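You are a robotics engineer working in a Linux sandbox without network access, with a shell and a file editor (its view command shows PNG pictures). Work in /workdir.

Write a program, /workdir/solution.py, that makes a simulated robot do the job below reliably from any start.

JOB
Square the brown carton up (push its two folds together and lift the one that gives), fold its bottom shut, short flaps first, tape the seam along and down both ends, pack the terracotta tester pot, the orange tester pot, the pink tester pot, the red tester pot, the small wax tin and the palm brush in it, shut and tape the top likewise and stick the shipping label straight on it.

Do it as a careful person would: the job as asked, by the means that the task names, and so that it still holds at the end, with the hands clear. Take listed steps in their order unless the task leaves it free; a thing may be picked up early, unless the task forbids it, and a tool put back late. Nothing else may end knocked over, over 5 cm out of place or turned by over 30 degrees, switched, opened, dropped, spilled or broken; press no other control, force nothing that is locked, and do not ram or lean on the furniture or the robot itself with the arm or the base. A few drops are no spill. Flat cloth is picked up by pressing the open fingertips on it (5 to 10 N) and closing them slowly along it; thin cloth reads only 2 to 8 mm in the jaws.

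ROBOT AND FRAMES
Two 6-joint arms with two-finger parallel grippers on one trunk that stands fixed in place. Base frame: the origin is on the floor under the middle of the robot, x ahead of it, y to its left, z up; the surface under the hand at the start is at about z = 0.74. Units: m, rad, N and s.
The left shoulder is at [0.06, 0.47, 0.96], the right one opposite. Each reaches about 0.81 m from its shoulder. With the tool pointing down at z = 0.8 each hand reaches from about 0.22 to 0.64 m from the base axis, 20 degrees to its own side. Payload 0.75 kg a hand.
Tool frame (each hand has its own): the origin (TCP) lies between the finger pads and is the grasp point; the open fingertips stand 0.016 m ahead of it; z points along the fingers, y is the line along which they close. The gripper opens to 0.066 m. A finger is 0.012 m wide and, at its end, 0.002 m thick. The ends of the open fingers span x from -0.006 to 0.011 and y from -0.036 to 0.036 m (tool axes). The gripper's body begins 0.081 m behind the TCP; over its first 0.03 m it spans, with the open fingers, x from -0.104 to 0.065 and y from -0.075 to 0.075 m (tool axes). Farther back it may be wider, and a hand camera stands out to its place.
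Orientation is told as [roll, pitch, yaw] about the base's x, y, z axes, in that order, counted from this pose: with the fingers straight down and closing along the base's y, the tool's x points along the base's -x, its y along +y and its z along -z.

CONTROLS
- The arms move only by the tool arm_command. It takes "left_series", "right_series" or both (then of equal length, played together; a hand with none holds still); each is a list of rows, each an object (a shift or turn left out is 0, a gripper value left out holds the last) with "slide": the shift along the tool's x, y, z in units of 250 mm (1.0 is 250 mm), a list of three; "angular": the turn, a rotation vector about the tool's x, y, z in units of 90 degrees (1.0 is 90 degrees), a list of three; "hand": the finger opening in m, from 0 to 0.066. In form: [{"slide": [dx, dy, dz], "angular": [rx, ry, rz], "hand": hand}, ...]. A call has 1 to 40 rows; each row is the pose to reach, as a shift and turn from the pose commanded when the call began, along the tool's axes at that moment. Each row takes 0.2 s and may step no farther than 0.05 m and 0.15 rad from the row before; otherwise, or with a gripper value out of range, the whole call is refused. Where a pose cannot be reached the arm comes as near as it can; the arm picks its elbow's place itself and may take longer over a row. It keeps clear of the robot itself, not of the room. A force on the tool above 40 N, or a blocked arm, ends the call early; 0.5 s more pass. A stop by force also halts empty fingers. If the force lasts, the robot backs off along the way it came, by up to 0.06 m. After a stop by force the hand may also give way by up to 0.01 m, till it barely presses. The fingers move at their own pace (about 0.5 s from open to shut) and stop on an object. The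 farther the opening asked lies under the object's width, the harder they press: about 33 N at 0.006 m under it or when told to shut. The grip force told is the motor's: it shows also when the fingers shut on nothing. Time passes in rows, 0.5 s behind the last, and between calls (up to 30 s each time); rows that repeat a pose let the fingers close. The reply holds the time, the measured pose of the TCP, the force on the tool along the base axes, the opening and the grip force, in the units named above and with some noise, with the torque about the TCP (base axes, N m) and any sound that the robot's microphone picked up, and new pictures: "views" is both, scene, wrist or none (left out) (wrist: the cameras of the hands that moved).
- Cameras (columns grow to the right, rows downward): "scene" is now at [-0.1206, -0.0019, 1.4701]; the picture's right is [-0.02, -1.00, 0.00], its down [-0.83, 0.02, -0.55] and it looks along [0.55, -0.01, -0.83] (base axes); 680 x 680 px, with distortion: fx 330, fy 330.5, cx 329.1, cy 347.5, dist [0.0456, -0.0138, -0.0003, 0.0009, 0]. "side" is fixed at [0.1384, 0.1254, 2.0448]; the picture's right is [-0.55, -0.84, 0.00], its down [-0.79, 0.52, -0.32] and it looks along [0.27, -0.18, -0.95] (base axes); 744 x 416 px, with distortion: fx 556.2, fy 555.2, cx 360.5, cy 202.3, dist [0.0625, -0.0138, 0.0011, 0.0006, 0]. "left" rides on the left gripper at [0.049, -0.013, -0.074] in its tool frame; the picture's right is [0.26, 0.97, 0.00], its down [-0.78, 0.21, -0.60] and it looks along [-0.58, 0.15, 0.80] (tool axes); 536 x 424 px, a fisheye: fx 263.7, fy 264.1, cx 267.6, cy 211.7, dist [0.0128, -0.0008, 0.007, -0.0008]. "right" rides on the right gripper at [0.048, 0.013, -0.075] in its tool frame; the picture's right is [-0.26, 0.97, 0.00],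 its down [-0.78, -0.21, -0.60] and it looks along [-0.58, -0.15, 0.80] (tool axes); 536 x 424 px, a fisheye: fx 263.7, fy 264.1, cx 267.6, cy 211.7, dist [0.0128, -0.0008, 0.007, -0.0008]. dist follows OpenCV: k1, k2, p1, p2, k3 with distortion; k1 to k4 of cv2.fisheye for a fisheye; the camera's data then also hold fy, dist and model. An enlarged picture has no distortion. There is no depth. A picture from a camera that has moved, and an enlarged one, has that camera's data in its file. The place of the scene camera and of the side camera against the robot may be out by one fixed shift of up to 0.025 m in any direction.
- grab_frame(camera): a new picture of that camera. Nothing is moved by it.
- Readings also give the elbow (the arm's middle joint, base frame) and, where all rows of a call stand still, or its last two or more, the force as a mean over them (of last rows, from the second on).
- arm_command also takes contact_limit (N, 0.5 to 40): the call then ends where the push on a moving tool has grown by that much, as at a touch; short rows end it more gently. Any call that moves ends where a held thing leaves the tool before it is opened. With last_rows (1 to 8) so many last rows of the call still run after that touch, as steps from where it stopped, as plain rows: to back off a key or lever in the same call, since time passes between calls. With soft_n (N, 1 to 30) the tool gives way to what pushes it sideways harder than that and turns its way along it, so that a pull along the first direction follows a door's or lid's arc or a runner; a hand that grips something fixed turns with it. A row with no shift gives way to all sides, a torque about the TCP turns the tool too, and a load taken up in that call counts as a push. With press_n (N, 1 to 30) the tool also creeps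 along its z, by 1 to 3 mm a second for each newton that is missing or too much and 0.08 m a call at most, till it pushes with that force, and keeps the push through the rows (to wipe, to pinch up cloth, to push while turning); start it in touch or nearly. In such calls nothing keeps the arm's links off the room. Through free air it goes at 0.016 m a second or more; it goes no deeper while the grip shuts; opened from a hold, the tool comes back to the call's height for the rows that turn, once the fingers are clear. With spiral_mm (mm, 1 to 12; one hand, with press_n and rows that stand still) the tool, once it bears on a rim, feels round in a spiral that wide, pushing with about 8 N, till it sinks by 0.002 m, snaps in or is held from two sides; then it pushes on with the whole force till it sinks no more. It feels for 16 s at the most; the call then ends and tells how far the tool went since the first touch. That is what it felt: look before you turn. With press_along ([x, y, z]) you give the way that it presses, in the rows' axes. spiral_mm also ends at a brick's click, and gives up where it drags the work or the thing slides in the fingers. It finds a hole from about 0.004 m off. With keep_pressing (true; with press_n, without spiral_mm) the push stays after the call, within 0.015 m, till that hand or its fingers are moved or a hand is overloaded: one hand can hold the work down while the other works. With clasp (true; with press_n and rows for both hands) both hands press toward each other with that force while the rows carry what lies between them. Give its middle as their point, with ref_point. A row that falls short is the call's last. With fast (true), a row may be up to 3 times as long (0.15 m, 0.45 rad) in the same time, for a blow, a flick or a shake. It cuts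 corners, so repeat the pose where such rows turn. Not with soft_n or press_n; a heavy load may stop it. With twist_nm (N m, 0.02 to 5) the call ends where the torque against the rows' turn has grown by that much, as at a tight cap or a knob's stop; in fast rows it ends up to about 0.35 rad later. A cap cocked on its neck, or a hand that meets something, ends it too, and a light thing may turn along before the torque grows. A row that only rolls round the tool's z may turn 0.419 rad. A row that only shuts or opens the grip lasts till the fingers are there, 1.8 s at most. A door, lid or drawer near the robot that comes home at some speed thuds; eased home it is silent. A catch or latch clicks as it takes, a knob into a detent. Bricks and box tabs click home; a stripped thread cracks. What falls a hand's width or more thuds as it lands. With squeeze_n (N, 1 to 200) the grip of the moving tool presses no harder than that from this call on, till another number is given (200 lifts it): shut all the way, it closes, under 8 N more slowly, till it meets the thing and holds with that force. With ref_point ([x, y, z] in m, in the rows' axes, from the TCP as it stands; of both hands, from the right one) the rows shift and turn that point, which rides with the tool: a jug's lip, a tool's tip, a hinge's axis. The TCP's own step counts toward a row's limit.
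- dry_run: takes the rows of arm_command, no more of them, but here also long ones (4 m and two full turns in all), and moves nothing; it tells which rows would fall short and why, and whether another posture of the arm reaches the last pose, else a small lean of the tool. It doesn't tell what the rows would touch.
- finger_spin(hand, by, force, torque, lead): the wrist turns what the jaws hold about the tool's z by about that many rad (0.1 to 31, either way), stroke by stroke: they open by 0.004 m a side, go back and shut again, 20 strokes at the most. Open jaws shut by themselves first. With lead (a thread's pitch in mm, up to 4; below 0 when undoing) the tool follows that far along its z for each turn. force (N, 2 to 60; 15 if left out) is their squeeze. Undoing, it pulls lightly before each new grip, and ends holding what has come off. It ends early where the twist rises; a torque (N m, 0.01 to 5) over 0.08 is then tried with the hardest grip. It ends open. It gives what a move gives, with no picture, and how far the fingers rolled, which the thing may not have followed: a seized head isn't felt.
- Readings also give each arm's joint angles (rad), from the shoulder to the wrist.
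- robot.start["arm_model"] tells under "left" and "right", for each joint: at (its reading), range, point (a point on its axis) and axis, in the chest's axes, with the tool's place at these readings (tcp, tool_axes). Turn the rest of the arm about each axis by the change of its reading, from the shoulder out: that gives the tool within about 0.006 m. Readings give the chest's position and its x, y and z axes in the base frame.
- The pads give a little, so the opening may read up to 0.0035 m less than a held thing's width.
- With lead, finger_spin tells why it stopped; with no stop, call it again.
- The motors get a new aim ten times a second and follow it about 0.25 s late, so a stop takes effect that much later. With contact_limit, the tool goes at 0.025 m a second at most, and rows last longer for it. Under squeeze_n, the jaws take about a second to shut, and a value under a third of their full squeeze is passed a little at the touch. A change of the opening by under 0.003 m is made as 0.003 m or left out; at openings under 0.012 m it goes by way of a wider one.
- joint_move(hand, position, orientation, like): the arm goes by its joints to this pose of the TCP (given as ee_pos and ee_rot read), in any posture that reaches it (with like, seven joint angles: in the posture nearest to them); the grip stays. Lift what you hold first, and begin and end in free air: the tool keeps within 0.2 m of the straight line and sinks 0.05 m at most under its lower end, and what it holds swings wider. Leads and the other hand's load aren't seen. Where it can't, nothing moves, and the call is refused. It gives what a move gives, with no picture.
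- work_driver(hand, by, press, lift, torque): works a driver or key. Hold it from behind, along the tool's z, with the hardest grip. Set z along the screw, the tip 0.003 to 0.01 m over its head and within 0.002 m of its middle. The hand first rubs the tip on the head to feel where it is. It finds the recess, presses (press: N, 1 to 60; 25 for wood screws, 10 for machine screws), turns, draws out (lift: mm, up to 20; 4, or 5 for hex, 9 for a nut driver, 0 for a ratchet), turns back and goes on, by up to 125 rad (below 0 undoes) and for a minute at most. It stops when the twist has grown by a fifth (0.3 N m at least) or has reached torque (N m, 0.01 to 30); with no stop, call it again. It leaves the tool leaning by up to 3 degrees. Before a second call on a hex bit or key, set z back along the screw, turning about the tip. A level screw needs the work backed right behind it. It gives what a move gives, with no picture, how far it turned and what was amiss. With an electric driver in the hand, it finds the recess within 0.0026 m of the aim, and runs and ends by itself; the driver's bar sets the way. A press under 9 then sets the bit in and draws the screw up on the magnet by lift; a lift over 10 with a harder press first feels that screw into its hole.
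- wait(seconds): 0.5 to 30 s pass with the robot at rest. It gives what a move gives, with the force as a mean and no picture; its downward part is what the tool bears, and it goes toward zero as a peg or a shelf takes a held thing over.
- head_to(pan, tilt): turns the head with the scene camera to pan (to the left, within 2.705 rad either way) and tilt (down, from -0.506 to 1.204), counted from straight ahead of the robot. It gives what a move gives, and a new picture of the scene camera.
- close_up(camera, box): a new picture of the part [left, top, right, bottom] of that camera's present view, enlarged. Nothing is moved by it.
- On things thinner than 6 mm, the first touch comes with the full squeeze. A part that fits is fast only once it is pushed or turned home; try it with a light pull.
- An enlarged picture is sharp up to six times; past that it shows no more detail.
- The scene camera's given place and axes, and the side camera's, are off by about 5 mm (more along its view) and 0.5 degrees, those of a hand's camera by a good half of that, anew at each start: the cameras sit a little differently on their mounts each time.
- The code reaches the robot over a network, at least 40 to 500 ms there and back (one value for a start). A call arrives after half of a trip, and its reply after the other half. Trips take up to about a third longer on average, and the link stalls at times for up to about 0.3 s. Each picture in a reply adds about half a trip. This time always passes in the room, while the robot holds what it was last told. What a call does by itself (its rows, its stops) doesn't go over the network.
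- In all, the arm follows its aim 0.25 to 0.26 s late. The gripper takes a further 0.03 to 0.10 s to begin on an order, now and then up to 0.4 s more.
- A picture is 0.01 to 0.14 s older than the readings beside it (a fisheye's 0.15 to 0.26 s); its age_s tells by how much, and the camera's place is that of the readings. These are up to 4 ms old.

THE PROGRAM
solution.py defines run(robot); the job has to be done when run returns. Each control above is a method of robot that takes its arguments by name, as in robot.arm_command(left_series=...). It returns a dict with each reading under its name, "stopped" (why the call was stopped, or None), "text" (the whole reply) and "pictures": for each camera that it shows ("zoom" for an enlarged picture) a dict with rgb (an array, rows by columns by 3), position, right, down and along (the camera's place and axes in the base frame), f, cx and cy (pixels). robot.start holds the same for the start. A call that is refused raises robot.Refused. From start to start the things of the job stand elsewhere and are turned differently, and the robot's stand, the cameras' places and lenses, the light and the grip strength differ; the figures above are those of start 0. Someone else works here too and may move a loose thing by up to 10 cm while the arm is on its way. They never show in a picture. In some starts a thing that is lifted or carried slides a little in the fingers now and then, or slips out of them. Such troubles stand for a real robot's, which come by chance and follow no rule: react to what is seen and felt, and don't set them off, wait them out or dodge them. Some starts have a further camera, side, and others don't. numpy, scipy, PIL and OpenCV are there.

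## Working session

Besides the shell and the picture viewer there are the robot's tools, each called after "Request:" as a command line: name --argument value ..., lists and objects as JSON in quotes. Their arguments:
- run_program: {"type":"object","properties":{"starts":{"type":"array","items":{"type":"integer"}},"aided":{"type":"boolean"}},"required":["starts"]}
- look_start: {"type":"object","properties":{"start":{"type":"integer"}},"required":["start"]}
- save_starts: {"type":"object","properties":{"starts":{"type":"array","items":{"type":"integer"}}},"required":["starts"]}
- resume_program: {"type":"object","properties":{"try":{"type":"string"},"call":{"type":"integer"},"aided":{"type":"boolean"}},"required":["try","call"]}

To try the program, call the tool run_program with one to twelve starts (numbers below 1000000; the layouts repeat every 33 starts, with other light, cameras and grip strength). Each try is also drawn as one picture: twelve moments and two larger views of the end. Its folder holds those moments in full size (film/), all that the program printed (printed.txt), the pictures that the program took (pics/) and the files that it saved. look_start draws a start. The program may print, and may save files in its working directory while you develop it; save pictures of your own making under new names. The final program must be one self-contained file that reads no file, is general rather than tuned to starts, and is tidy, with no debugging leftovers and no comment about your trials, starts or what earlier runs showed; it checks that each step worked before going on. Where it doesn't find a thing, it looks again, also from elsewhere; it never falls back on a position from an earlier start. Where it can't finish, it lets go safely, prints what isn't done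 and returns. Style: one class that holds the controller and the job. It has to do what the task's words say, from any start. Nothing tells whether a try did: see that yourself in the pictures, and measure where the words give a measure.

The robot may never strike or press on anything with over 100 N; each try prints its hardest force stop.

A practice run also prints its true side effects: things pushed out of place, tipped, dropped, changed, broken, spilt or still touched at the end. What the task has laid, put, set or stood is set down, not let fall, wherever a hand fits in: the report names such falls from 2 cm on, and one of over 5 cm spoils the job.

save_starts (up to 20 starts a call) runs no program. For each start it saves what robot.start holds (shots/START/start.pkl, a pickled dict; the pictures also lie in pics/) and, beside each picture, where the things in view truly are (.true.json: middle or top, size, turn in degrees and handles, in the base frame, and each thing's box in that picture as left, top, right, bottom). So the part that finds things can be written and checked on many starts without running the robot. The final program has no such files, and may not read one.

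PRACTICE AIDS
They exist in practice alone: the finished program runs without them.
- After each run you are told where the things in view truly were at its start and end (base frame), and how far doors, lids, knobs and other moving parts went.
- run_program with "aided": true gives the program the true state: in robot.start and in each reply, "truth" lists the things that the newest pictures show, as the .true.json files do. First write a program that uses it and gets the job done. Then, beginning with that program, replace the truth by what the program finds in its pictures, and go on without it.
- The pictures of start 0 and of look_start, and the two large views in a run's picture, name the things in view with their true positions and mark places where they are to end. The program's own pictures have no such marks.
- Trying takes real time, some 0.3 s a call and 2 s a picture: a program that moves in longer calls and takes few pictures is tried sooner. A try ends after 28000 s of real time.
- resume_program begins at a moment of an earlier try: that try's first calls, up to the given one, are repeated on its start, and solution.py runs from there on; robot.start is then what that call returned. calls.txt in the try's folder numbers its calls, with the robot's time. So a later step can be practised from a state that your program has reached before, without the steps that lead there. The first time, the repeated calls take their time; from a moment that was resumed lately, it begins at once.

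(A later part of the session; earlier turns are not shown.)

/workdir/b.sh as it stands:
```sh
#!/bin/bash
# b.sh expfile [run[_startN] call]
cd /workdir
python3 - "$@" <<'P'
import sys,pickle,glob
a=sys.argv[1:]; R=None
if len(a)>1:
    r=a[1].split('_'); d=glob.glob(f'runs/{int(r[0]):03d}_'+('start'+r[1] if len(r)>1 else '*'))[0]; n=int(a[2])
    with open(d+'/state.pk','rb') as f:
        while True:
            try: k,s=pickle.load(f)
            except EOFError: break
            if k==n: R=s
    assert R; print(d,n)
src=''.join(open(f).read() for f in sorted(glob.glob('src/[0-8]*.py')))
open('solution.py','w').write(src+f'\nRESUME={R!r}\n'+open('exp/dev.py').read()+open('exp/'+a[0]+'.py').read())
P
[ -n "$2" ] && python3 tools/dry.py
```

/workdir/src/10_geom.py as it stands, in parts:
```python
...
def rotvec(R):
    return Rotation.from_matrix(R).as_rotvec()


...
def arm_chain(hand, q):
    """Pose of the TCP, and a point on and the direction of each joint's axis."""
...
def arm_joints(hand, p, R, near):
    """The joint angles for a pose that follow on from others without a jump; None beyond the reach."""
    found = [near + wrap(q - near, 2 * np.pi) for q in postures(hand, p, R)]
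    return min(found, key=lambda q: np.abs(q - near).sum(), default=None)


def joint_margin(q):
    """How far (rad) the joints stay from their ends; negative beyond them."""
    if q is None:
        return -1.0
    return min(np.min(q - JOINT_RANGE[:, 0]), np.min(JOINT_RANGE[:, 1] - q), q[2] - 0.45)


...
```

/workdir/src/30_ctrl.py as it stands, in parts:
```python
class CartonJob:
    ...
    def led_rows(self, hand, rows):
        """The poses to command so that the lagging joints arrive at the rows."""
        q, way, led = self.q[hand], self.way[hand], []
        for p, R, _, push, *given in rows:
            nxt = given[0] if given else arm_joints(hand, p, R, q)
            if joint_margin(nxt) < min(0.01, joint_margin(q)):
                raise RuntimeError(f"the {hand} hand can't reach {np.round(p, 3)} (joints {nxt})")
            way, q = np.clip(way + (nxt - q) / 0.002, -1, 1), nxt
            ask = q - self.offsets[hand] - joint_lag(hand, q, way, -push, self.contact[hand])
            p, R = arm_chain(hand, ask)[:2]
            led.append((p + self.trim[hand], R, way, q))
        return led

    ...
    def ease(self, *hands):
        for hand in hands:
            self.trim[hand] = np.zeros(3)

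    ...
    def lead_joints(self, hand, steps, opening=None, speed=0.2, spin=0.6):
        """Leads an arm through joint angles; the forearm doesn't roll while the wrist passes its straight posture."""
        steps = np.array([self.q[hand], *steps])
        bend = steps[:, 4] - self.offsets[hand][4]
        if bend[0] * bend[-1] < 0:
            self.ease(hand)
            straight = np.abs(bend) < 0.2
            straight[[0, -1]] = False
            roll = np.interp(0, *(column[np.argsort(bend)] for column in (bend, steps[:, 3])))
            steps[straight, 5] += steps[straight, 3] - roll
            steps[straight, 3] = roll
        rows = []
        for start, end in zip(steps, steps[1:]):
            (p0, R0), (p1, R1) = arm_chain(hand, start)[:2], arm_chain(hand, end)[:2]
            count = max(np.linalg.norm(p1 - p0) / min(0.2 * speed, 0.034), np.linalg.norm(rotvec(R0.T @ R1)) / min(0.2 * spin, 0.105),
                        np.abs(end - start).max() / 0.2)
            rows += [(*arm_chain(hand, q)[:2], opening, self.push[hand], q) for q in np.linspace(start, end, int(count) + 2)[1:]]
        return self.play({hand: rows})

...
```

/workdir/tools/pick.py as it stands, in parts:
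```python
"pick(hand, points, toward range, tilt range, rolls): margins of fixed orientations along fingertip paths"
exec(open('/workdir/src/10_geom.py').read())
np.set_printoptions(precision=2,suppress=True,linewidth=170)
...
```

```bash
cd /workdir && python3 - <<'E'
s=open('src/10_geom.py').read()
s=s.replace('''def joint_margin(q):''','''def eased_joints(hand, p, R, near):
    """Like arm_joints, but with the wrist nearly straight the tool's axes give a little, so that the forearm rolls slowly."""
    q = arm_joints(hand, p, R, near)
    if q is None or abs(q[4]) > 0.2 or abs(q[3] - near[3]) < 0.15:
        return q
    roll = near[3] + 0.15 * np.sign(q[3] - near[3])

    def miss(others):
        place, axes = arm_chain(hand, np.insert(others, 3, roll))[:2]
        return np.r_[place - p, 0.02 * rotvec(axes.T @ R)]

    return np.insert(least_squares(miss, np.delete(near, 3)).x, 3, roll)


def joint_margin(q):''')
open('src/10_geom.py','w').write(s)
s=open('src/30_ctrl.py').read()
s=s.replace("nxt = given[0] if given else arm_joints(hand, p, R, q)","nxt = given[0] if given else eased_joints(hand, p + self.trim[hand], R, q)")
s=s.replace("""            p, R = arm_chain(hand, ask)[:2]
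            led.append((p + self.trim[hand], R, way, q))""","""            led.append((*arm_chain(hand, ask)[:2], way, q))""")
s=s.replace("""            self.ease(hand)
            straight""","""            straight""")
s=s.replace("""        steps = np.array([self.q[hand], *steps])
""","""        self.ease(hand)
        steps = np.array([self.q[hand], *steps])
""")
open('src/30_ctrl.py','w').write(s)
E
./b.sh e46 63 155
```

```text
runs/063_start22 155
DRY #166: joint step 1.53
DRY #174: joint step 0.94
DRY t=88 ok
```

```bash
cd /workdir && ls && wc -l src/*.py exp/dev.py && cat exp/e46.py && cat b.sh l.sh
```

```text
b.sh
exp
l.sh
pics
runs
shots
solution.py
src
start0
tmp
tools
  194 src/10_geom.py
  204 src/20_see.py
  200 src/30_ctrl.py
   65 src/40_look.py
   91 src/50_square.py
   61 src/55_flaps.py
  106 src/60_tape.py
  117 exp/dev.py
 1038 total
def script(b):
    b.quiet=True; self=b
    def holding(up, push=None):
        return tipped(self.on_box(-0.06, 0.058, up), leaning(bearing(self.axis) - 41, 60), 0.01, push)
    self.roll((-ON_END - 0.03, 0.06, -30, 0, 0), (0.03, 0.08, -20, 0, 0), speed=0.1)
    self.follow({"left": [holding(0.03, 0)]})
    self.swing({"left": [PARKED["left"]]})
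    self.flip_wrist(self.gun_at(0.04, 0.08, 20)); b.quiet=False; b.rolling=False
    b.watch=(vec(.48,-.4,.84),.4)
    b.put_gun_back()
    b.swing({'right':[PARKED['right']]}); b.watch=(vec(.40,-.12,.9),.6); b.zoom(*b.watch); setbox(b)
    b.tip_over(b.rim-.051*Z,b.axis,vec(.44,-.16,.74+.0834),heading(-73),(0,-.01))
    b.park(); dumpT(b)
#!/bin/bash
# b.sh expfile [run[_startN] call]
cd /workdir
python3 - "$@" <<'P'
import sys,pickle,glob
a=sys.argv[1:]; R=None
if len(a)>1:
    r=a[1].split('_'); d=glob.glob(f'runs/{int(r[0]):03d}_'+('start'+r[1] if len(r)>1 else '*'))[0]; n=int(a[2])
    with open(d+'/state.pk','rb') as f:
        while True:
            try: k,s=pickle.load(f)
            except EOFError: break
            if k==n: R=s
    assert R; print(d,n)
src=''.join(open(f).read() for f in sorted(glob.glob('src/[0-8]*.py')))
open('solution.py','w').write(src+f'\nRESUME={R!r}\n'+open('exp/dev.py').read()+open('exp/'+a[0]+'.py').read())
P
[ -n "$2" ] && python3 tools/dry.py
#!/bin/bash
# l.sh [width] [tail]: logs of the newest run
cd /workdir; n=$(ls runs | tail -1 | cut -c1-3)
for d in runs/${n}_*; do echo "== $d"; cut -c1-${1:-190} $d/log.txt | tail -${2:-200}; done
```

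```bash
cd /workdir && cat src/10_geom.py src/30_ctrl.py
```

```text
"""Makes up a flat carton, tapes it, packs it and labels it with two arms."""
import itertools

import cv2
import numpy as np
from scipy.optimize import least_squares
from scipy.spatial.transform import Rotation

X, Y, Z = np.eye(3)
HANDS = ("left", "right")
TOOL_DOWN = np.diag([-1.0, 1.0, -1.0])

# The arm: shoulder places, link lengths, joint ranges and joint stiffness (N m / rad).
SHOULDER = {"left": np.array([0.06, 0.47, 0.96]), "right": np.array([0.06, -0.47, 0.96])}
UPPER_ARM = np.array([0.0595, 0.0, 0.3])
FOREARM, WRIST_TO_TCP = 0.3, 0.1998
JOINT_RANGE = np.array([[-3.054, 3.054], [-1.815, 1.221], [0.2, 3.106],
                        [-3.054, 3.054], [-1.832, 2.199], [-3.054, 3.054]])
JOINT_STIFFNESS = np.array([60.0, 265.0, 227.0, 10.4, 37.0, 10.4])
TIP = np.array([0.0045, 0.0, 0.016])
OPEN = 0.066
JOINT_SIGN = {"left": np.array([-1, 1, 1, -1, 1, -1]), "right": np.ones(6)}
FINGER_END = np.array([[0.0149, 0.043, -0.009], [0.009, 0.035, 0.016], [0.009, 0.0328, 0.016],
                       [-0.0002, 0.0328, 0.016], [-0.0051, 0.033, -0.009]])
HAND_CAMERA = np.array([0.049, 0.0, -0.074])
PARKED = {"left": (np.array([0.3, 0.42, 1.0]), TOOL_DOWN), "right": (np.array([0.28, -0.52, 1.0]), TOOL_DOWN)}
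HEAD_PAN, HEAD_TILT = -0.2, 0.9

# The table and the carton.
TABLE = 0.74
LENGTH, WIDTH, HEIGHT, FLAP, CARD, SLOT = 0.22, 0.16, 0.102, 0.08, 0.0034, 0.0074
FLAT_TOP, SHORT_HINGE, LONG_HINGE = 0.0122, 0.1117, 0.0817
CLASP_LEAN = 40

# The tape gun, in its own axes: from the middle of its roller, x toward its nose, z up as it lies.
GUN_LEVEL, ROLLER = 0.768, 0.012
GUN_ROLL, GUN_GRIP = np.array([[-0.106, 0.06, 0.0], [-0.181, 0.0345, -0.017]])
TAPE_DOWN, ON_END, ON_TOP = 0.05, LENGTH / 2 + CARD + ROLLER, CARD / 2 + ROLLER
TURNING_PLACE = np.array([0.38, -0.02, 0.97])


def vec(*values):
    return np.array(values, float)


def unit(v):
    return np.asarray(v, float) / np.linalg.norm(v)


def sin(degrees):
    return np.sin(np.radians(degrees))


def cos(degrees):
    return np.cos(np.radians(degrees))


def turn(axis, degrees):
    return Rotation.from_rotvec(unit(axis) * np.radians(degrees)).as_matrix()


def rotvec(R):
    return Rotation.from_matrix(R).as_rotvec()


def heading(degrees):
    return vec(np.cos(np.radians(degrees)), np.sin(np.radians(degrees)), 0.0)


def bearing(v):
    return np.degrees(np.arctan2(v[1], v[0]))


def wrap(degrees, period=360.0):
    return (degrees + period / 2) % period - period / 2


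def frame(z, y):
    """Tool axes with the fingers along z that close as nearly as possible along y."""
    z = unit(z)
    y = unit(np.asarray(y, float) - z * (z @ y))
    return np.stack([np.cross(y, z), y, z], axis=1)


def slant(toward, degrees):
    """The direction that leans from straight down toward a level direction."""
    return np.sin(np.radians(degrees)) * unit(toward) - np.cos(np.radians(degrees)) * Z


def leaning(toward, tilt, roll=0.0):
    """Tool axes that lean by tilt toward a bearing; unrolled, the hand's camera is on the lower side."""
    return frame(slant(heading(toward), tilt), heading(toward + 90)) @ turn(Z, roll)


def tipped(point, R, opening=None, push=None):
    """A waypoint that puts the middle between the fingertips at a point."""
    return point - R @ TIP, R, opening, push


def reaching(hand, point, tilt, opening=None, push=None, roll=0.0):
    """A waypoint for the fingertips with the hand leaning in its arm's plane, so that the forearm need not roll."""
    return tipped(point, leaning(bearing(point - SHOULDER[hand]), tilt, roll), opening, push)


def about_y(a):
    return np.array([[np.cos(a), 0, np.sin(a)], [0, 1, 0], [-np.sin(a), 0, np.cos(a)]])


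def about_z(a):
    return np.array([[np.cos(a), -np.sin(a), 0], [np.sin(a), np.cos(a), 0], [0, 0, 1]])


def arm_chain(hand, q):
    """Pose of the TCP, and a point on and the direction of each joint's axis."""
    upper = about_z(q[0]) @ about_y(q[1])
    fore = upper @ about_y(q[2])
    rolled = fore @ about_z(q[3])
    R = rolled @ about_y(q[4]) @ about_z(q[5])
    elbow = SHOULDER[hand] + upper @ UPPER_ARM
    wrist = elbow + FOREARM * fore[:, 2]
    points = np.array([SHOULDER[hand], SHOULDER[hand], elbow, wrist, wrist, wrist])
    axes = np.array([Z, upper[:, 1], upper[:, 1], fore[:, 2], rolled[:, 1], R[:, 2]])
    return wrist + WRIST_TO_TCP * R[:, 2], R, points, axes


def postures(hand, p, R):
    """The joint angles (elbow up, wrist bent either way) for a pose of the TCP; none beyond the reach."""
    w = p - WRIST_TO_TCP * R[:, 2] - SHOULDER[hand]
    upper, lean = np.linalg.norm(UPPER_ARM), np.arctan2(UPPER_ARM[0], UPPER_ARM[2])
    cosine = (w @ w - upper ** 2 - FOREARM ** 2) / (2 * upper * FOREARM)
    if abs(cosine) > 1:
        return []
    bend = np.arccos(cosine)
    waist = np.arctan2(w[1], w[0])
    rise = np.arctan2(np.hypot(w[0], w[1]), w[2]) - np.arctan2(FOREARM * np.sin(bend), upper + FOREARM * cosine)
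    M = (about_z(waist) @ about_y(rise + bend)).T @ R
    return [vec(waist, rise - lean, bend + lean, np.arctan2(way * M[1, 2], way * M[0, 2]),
                way * np.arccos(np.clip(M[2, 2], -1, 1)), np.arctan2(way * M[2, 1], -way * M[2, 0])) for way in (1, -1)]


def arm_joints(hand, p, R, near):
    """The joint angles for a pose that follow on from others without a jump; None beyond the reach."""
    found = [near + wrap(q - near, 2 * np.pi) for q in postures(hand, p, R)]
    return min(found, key=lambda q: np.abs(q - near).sum(), default=None)


def eased_joints(hand, p, R, near):
    """Like arm_joints, but with the wrist nearly straight the tool's axes give a little, so that the forearm rolls slowly."""
    q = arm_joints(hand, p, R, near)
    if q is None or abs(q[4]) > 0.2 or abs(q[3] - near[3]) < 0.15:
        return q
    roll = near[3] + 0.15 * np.sign(q[3] - near[3])

    def miss(others):
        place, axes = arm_chain(hand, np.insert(others, 3, roll))[:2]
        return np.r_[place - p, 0.02 * rotvec(axes.T @ R)]

    return np.insert(least_squares(miss, np.delete(near, 3)).x, 3, roll)


def joint_margin(q):
    """How far (rad) the joints stay from their ends; negative beyond them."""
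    if q is None:
        return -1.0
    return min(np.min(q - JOINT_RANGE[:, 0]), np.min(JOINT_RANGE[:, 1] - q), q[2] - 0.45)


def path_margin(hand, q, path):
    """The least margin of the joints, and of the wrist from being straight, along waypoints."""
    least = 1.0
    for (p0, R0, *_), (p1, R1, *_) in zip(path[:1] + path, path):
        twist = rotvec(R0.T @ R1)
        count = int(max(np.linalg.norm(p1 - p0) / 0.04, np.linalg.norm(twist) / 0.2)) + 1
        for t in np.linspace(0, 1, count + 1)[1:]:
            q = arm_joints(hand, p0 + t * (p1 - p0), R0 @ Rotation.from_rotvec(t * twist).as_matrix(), q)
            if q is None:
                return -1.0
            least = min(least, joint_margin(q), 0.05 + abs(q[4]) / 2)
    return least


def joint_lag(hand, q, way, force, contact):
    """How far the soft joints rest from their command: sag, a load on the tool, and friction against their way."""
    p, R, points, axes = arm_chain(hand, q)

    def lever(point, pull=-Z):
        return np.einsum("ij,ij->i", np.cross(point - points, pull), axes)

    tool, wrist, elbow = lever(p), lever(points[3]), lever(points[2])
    g1, g2 = tool[1] + (wrist[1] + elbow[1]) / 2, tool[2] + wrist[2] / 2
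    sag = vec(0, 22 * g1 + 0.7, 21 * g2, 85 * tool[3], 15 * tool[4] + 0.7, 0) / 1000
    friction = vec(5, 10.7 * abs(g1) + 3.1, 7 * abs(g2) + 4.7, 2.3, 3.3, 4.7) / 1000
    extra = lever(p + R @ contact, force) / JOINT_STIFFNESS
    return sag + extra - way * friction

class CartonJob:
    """The controller of the two arms and the steps of the job."""

    def __init__(self, robot):
        self.robot = robot
        self.now = robot.start
        self.offsets = {hand: np.zeros(6) for hand in HANDS}
        self.mounts = {camera: np.zeros(6) for camera in HANDS + ("scene",)}
        self.aim = {hand: self.pose(hand) for hand in HANDS}
        self.sent = dict(self.aim)
        self.q = {hand: self.joints(hand) for hand in HANDS}
        self.way = {hand: np.zeros(6) for hand in HANDS}
        self.push = {hand: np.zeros(3) for hand in HANDS}
        self.trim = {hand: np.zeros(3) for hand in HANDS}
        self.contact = dict.fromkeys(HANDS, TIP)

    # ------------------------------------------------------------------ moving

    def call(self, name, **arguments):
        reply = getattr(self.robot, name)(**arguments)
        if "left_ee_pos" in reply:
            self.now = reply
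        return reply

    def take_hold(self):
        """Commands each hand to where it is, so that the commanded pose is known."""
        for hand in HANDS:
            self.start_afresh(hand)
            self.call("joint_move", hand=hand, position=list(self.now[hand + "_ee_pos"]),
                      orientation=list(self.now[hand + "_ee_rot"]))

    def start_afresh(self, hand):
        self.aim[hand], self.sent[hand] = self.pose(hand), self.read_pose(hand)
        self.q[hand] = self.joints(hand) + self.offsets[hand]
        self.way[hand], self.push[hand], self.trim[hand] = np.zeros(6), np.zeros(3), np.zeros(3)

    def joints(self, hand):
        return np.delete(self.now[hand + "_joint angles"], 2) * JOINT_SIGN[hand]

    def read_pose(self, hand):
        angles = self.now[hand + "_ee_rot"]
        return vec(*self.now[hand + "_ee_pos"]), Rotation.from_euler("xyz", angles).as_matrix() @ TOOL_DOWN

    def pose(self, hand):
        """Where the TCP truly is."""
        (p, R), (twist, shift) = self.read_pose(hand), misplacement(hand, self.joints(hand), self.offsets[hand])
        return twist @ p + shift, twist @ R

    def opening(self, hand):
        return self.now[hand + "_opening"]

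    def held_back(self, hand):
        """How far the tool's working point rests from where it was sent."""
        (p, R), (aim_p, aim_R) = self.pose(hand), self.aim[hand]
        return p - aim_p + (R - aim_R) @ self.contact[hand]

    def rows_for(self, paths, speed, spin):
        """Cuts the hands' waypoints (place, axes, opening, push; None keeps) into rows that are played together."""
        rows = {hand: [] for hand in paths}
        at = {hand: (*self.aim[hand], None, self.push[hand]) for hand in paths}
        for points in zip(*paths.values()):
            legs, count = {}, 1
            for hand, point in zip(paths, points):
                p, R, opening, push = (*point, None, None)[:4]
                p = at[hand][0] if p is None else np.asarray(p, float)
                R = at[hand][1] if R is None else R
                push = at[hand][3] if push is None else push + np.zeros(3)
                legs[hand] = (p - at[hand][0], rotvec(at[hand][1].T @ R), opening, push - at[hand][3])
                count = max(count, np.linalg.norm(legs[hand][0]) / min(0.2 * speed, 0.034),
                            np.linalg.norm(legs[hand][1]) / min(0.2 * spin, 0.105), np.linalg.norm(legs[hand][3]) / 2)
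            count = int(np.ceil(count - 1e-6))
            for hand, (shift, twist, opening, more) in legs.items():
                p, R, _, push = at[hand]
                rows[hand] += [(p + t * shift, R @ Rotation.from_rotvec(t * twist).as_matrix(), opening, push + t * more)
                               for t in np.linspace(0, 1, count + 1)[1:]]
                at[hand] = rows[hand][-1]
        return rows

    def led_rows(self, hand, rows):
        """The poses to command so that the lagging joints arrive at the rows."""
        q, way, led = self.q[hand], self.way[hand], []
        for p, R, _, push, *given in rows:
            nxt = given[0] if given else eased_joints(hand, p + self.trim[hand], R, q)
            if joint_margin(nxt) < min(0.01, joint_margin(q)):
                raise RuntimeError(f"the {hand} hand can't reach {np.round(p, 3)} (joints {nxt})")
            way, q = np.clip(way + (nxt - q) / 0.002, -1, 1), nxt
            ask = q - self.offsets[hand] - joint_lag(hand, q, way, -push, self.contact[hand])
            led.append((*arm_chain(hand, ask)[:2], way, q))
        return led

    def play(self, rows, **options):
        """Sends the rows; False where the robot stopped short."""
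        led = {hand: self.led_rows(hand, rows[hand]) for hand in rows}
        total, first = len(next(iter(rows.values()))), 0
        while first < total:
            last = min(total, first + 40)
            for hand in rows:
                turned = [np.linalg.norm(rotvec(self.sent[hand][1].T @ R)) for _, R, *_ in led[hand][first:last]]
                last = min([last] + [first + k for k, angle in enumerate(turned) if angle > 2.8])
            series = {}
            for hand in rows:
                p0, R0 = self.sent[hand]
                series[hand + "_series"] = [
                    {"slide": (R0.T @ (p - p0) / 0.25).tolist(), "angular": (rotvec(R0.T @ R) / (np.pi / 2)).tolist(),
                     **({} if row[2] is None else {"hand": float(row[2])})}
                    for (p, R, *_), row in zip(led[hand][first:last], rows[hand][first:last])]
            reply = self.call("arm_command", **series, **options)
            if reply["stopped"] or "out of reach" in reply["text"]:
                for hand in rows:
                    self.start_afresh(hand)
                return False
            for hand in rows:
                self.aim[hand], self.push[hand] = rows[hand][last - 1][:2], rows[hand][last - 1][3]
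                self.sent[hand], (self.way[hand], self.q[hand]) = led[hand][last - 1][:2], led[hand][last - 1][2:]
            first = last
        return True

    def follow(self, paths, speed=0.15, spin=0.5, rest=0, **options):
        rows = self.rows_for(paths, speed, spin)
        return self.play({hand: series + series[-1:] * rest for hand, series in rows.items()}, **options)

    def make_up(self, *hands, most=0.02, axes=(1, 1, 1)):
        """Commands hands farther by as much as a load holds them back, until they let go of it."""
        for hand in hands:
            self.trim[hand] = np.clip(self.trim[hand] - np.clip(self.held_back(hand), -0.01, 0.01) * axes, -most, most)
        return self.follow({hand: [(None, None)] for hand in hands}, rest=1)

    def ease(self, *hands):
        for hand in hands:
            self.trim[hand] = np.zeros(3)

    def move(self, hand, p=None, R=None, opening=None, push=None, **options):
        return self.follow({hand: [(p, R, opening, push)]}, **options)

    def shift(self, hand, by, **options):
        return self.move(hand, self.aim[hand][0] + by, **options)

    def grip(self, hand, opening, **options):
        return self.move(hand, opening=opening, rest=2, **options)

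    def posture_for(self, hand, path):
        """The joint angles at a path's first waypoint from which the arm follows it best, and how well."""
        rated = [(min(path_margin(hand, q, path), 0.3) - 0.01 * np.abs(q - self.q[hand]).sum(), q)
                 for q in postures(hand, *path[0][:2])]
        return max(rated, key=lambda entry: entry[0], default=(-1.0, None))

    def best_of(self, hand, paths):
        return max(paths, key=lambda path: self.posture_for(hand, path)[0])

    def swing(self, paths, opening=None, speed=0.2):
        """Takes hands through free air to the first waypoints of their paths, evenly in their joints."""
        for hand, path in paths.items():
            start, end = self.q[hand], self.posture_for(hand, path)[1]
            if joint_margin(end) < 0.01:
                raise RuntimeError(f"the {hand} hand can't reach {np.round(path[0][0], 3)}")
            steps = []
            for t in np.linspace(0, 1, int(np.abs(end - start).max() / 0.08) + 2)[1:]:
                q = start + t * (end - start)
                p, R = arm_chain(hand, q)[:2]
                sunk = self.aim[hand][0][2] + t * (path[0][0][2] - self.aim[hand][0][2]) - p[2]
                for raised in postures(hand, p + max(sunk, 0) * Z, R)[:1]:
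                    q[:3] = raised[:3] if joint_margin(np.r_[raised[:3], q[3:]]) > 0.01 else q[:3]
                steps.append(q)
            self.lead_joints(hand, steps, opening, speed)
            self.set_joints(hand)

    def lead_joints(self, hand, steps, opening=None, speed=0.2, spin=0.6):
        """Leads an arm through joint angles; the forearm doesn't roll while the wrist passes its straight posture."""
        self.ease(hand)
        steps = np.array([self.q[hand], *steps])
        bend = steps[:, 4] - self.offsets[hand][4]
        if bend[0] * bend[-1] < 0:
            straight = np.abs(bend) < 0.2
            straight[[0, -1]] = False
            roll = np.interp(0, *(column[np.argsort(bend)] for column in (bend, steps[:, 3])))
            steps[straight, 5] += steps[straight, 3] - roll
            steps[straight, 3] = roll
        rows = []
        for start, end in zip(steps, steps[1:]):
            (p0, R0), (p1, R1) = arm_chain(hand, start)[:2], arm_chain(hand, end)[:2]
            count = max(np.linalg.norm(p1 - p0) / min(0.2 * speed, 0.034), np.linalg.norm(rotvec(R0.T @ R1)) / min(0.2 * spin, 0.105),
                        np.abs(end - start).max() / 0.2)
            rows += [(*arm_chain(hand, q)[:2], opening, self.push[hand], q) for q in np.linspace(start, end, int(count) + 2)[1:]]
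        return self.play({hand: rows})

    def set_joints(self, hand):
        """Ends the drift that rows gather, by a joint move to the pose that is commanded already."""
        p, R = self.sent[hand]
        try:
            self.call("joint_move", hand=hand, position=p.tolist(),
                      like=np.insert((self.q[hand] - self.offsets[hand]) * JOINT_SIGN[hand], 2, 0).tolist(),
                      orientation=Rotation.from_matrix(R @ TOOL_DOWN).as_euler("xyz").tolist())
        except self.robot.Refused:
            self.q[hand] = arm_joints(hand, *self.aim[hand], self.joints(hand))

    def approach(self, paths, opening=None, **options):
        """Swings to the paths' first waypoints and follows the others."""
        self.swing(paths, opening)
        return self.follow({hand: path[1:] for hand, path in paths.items()}, **options)
```

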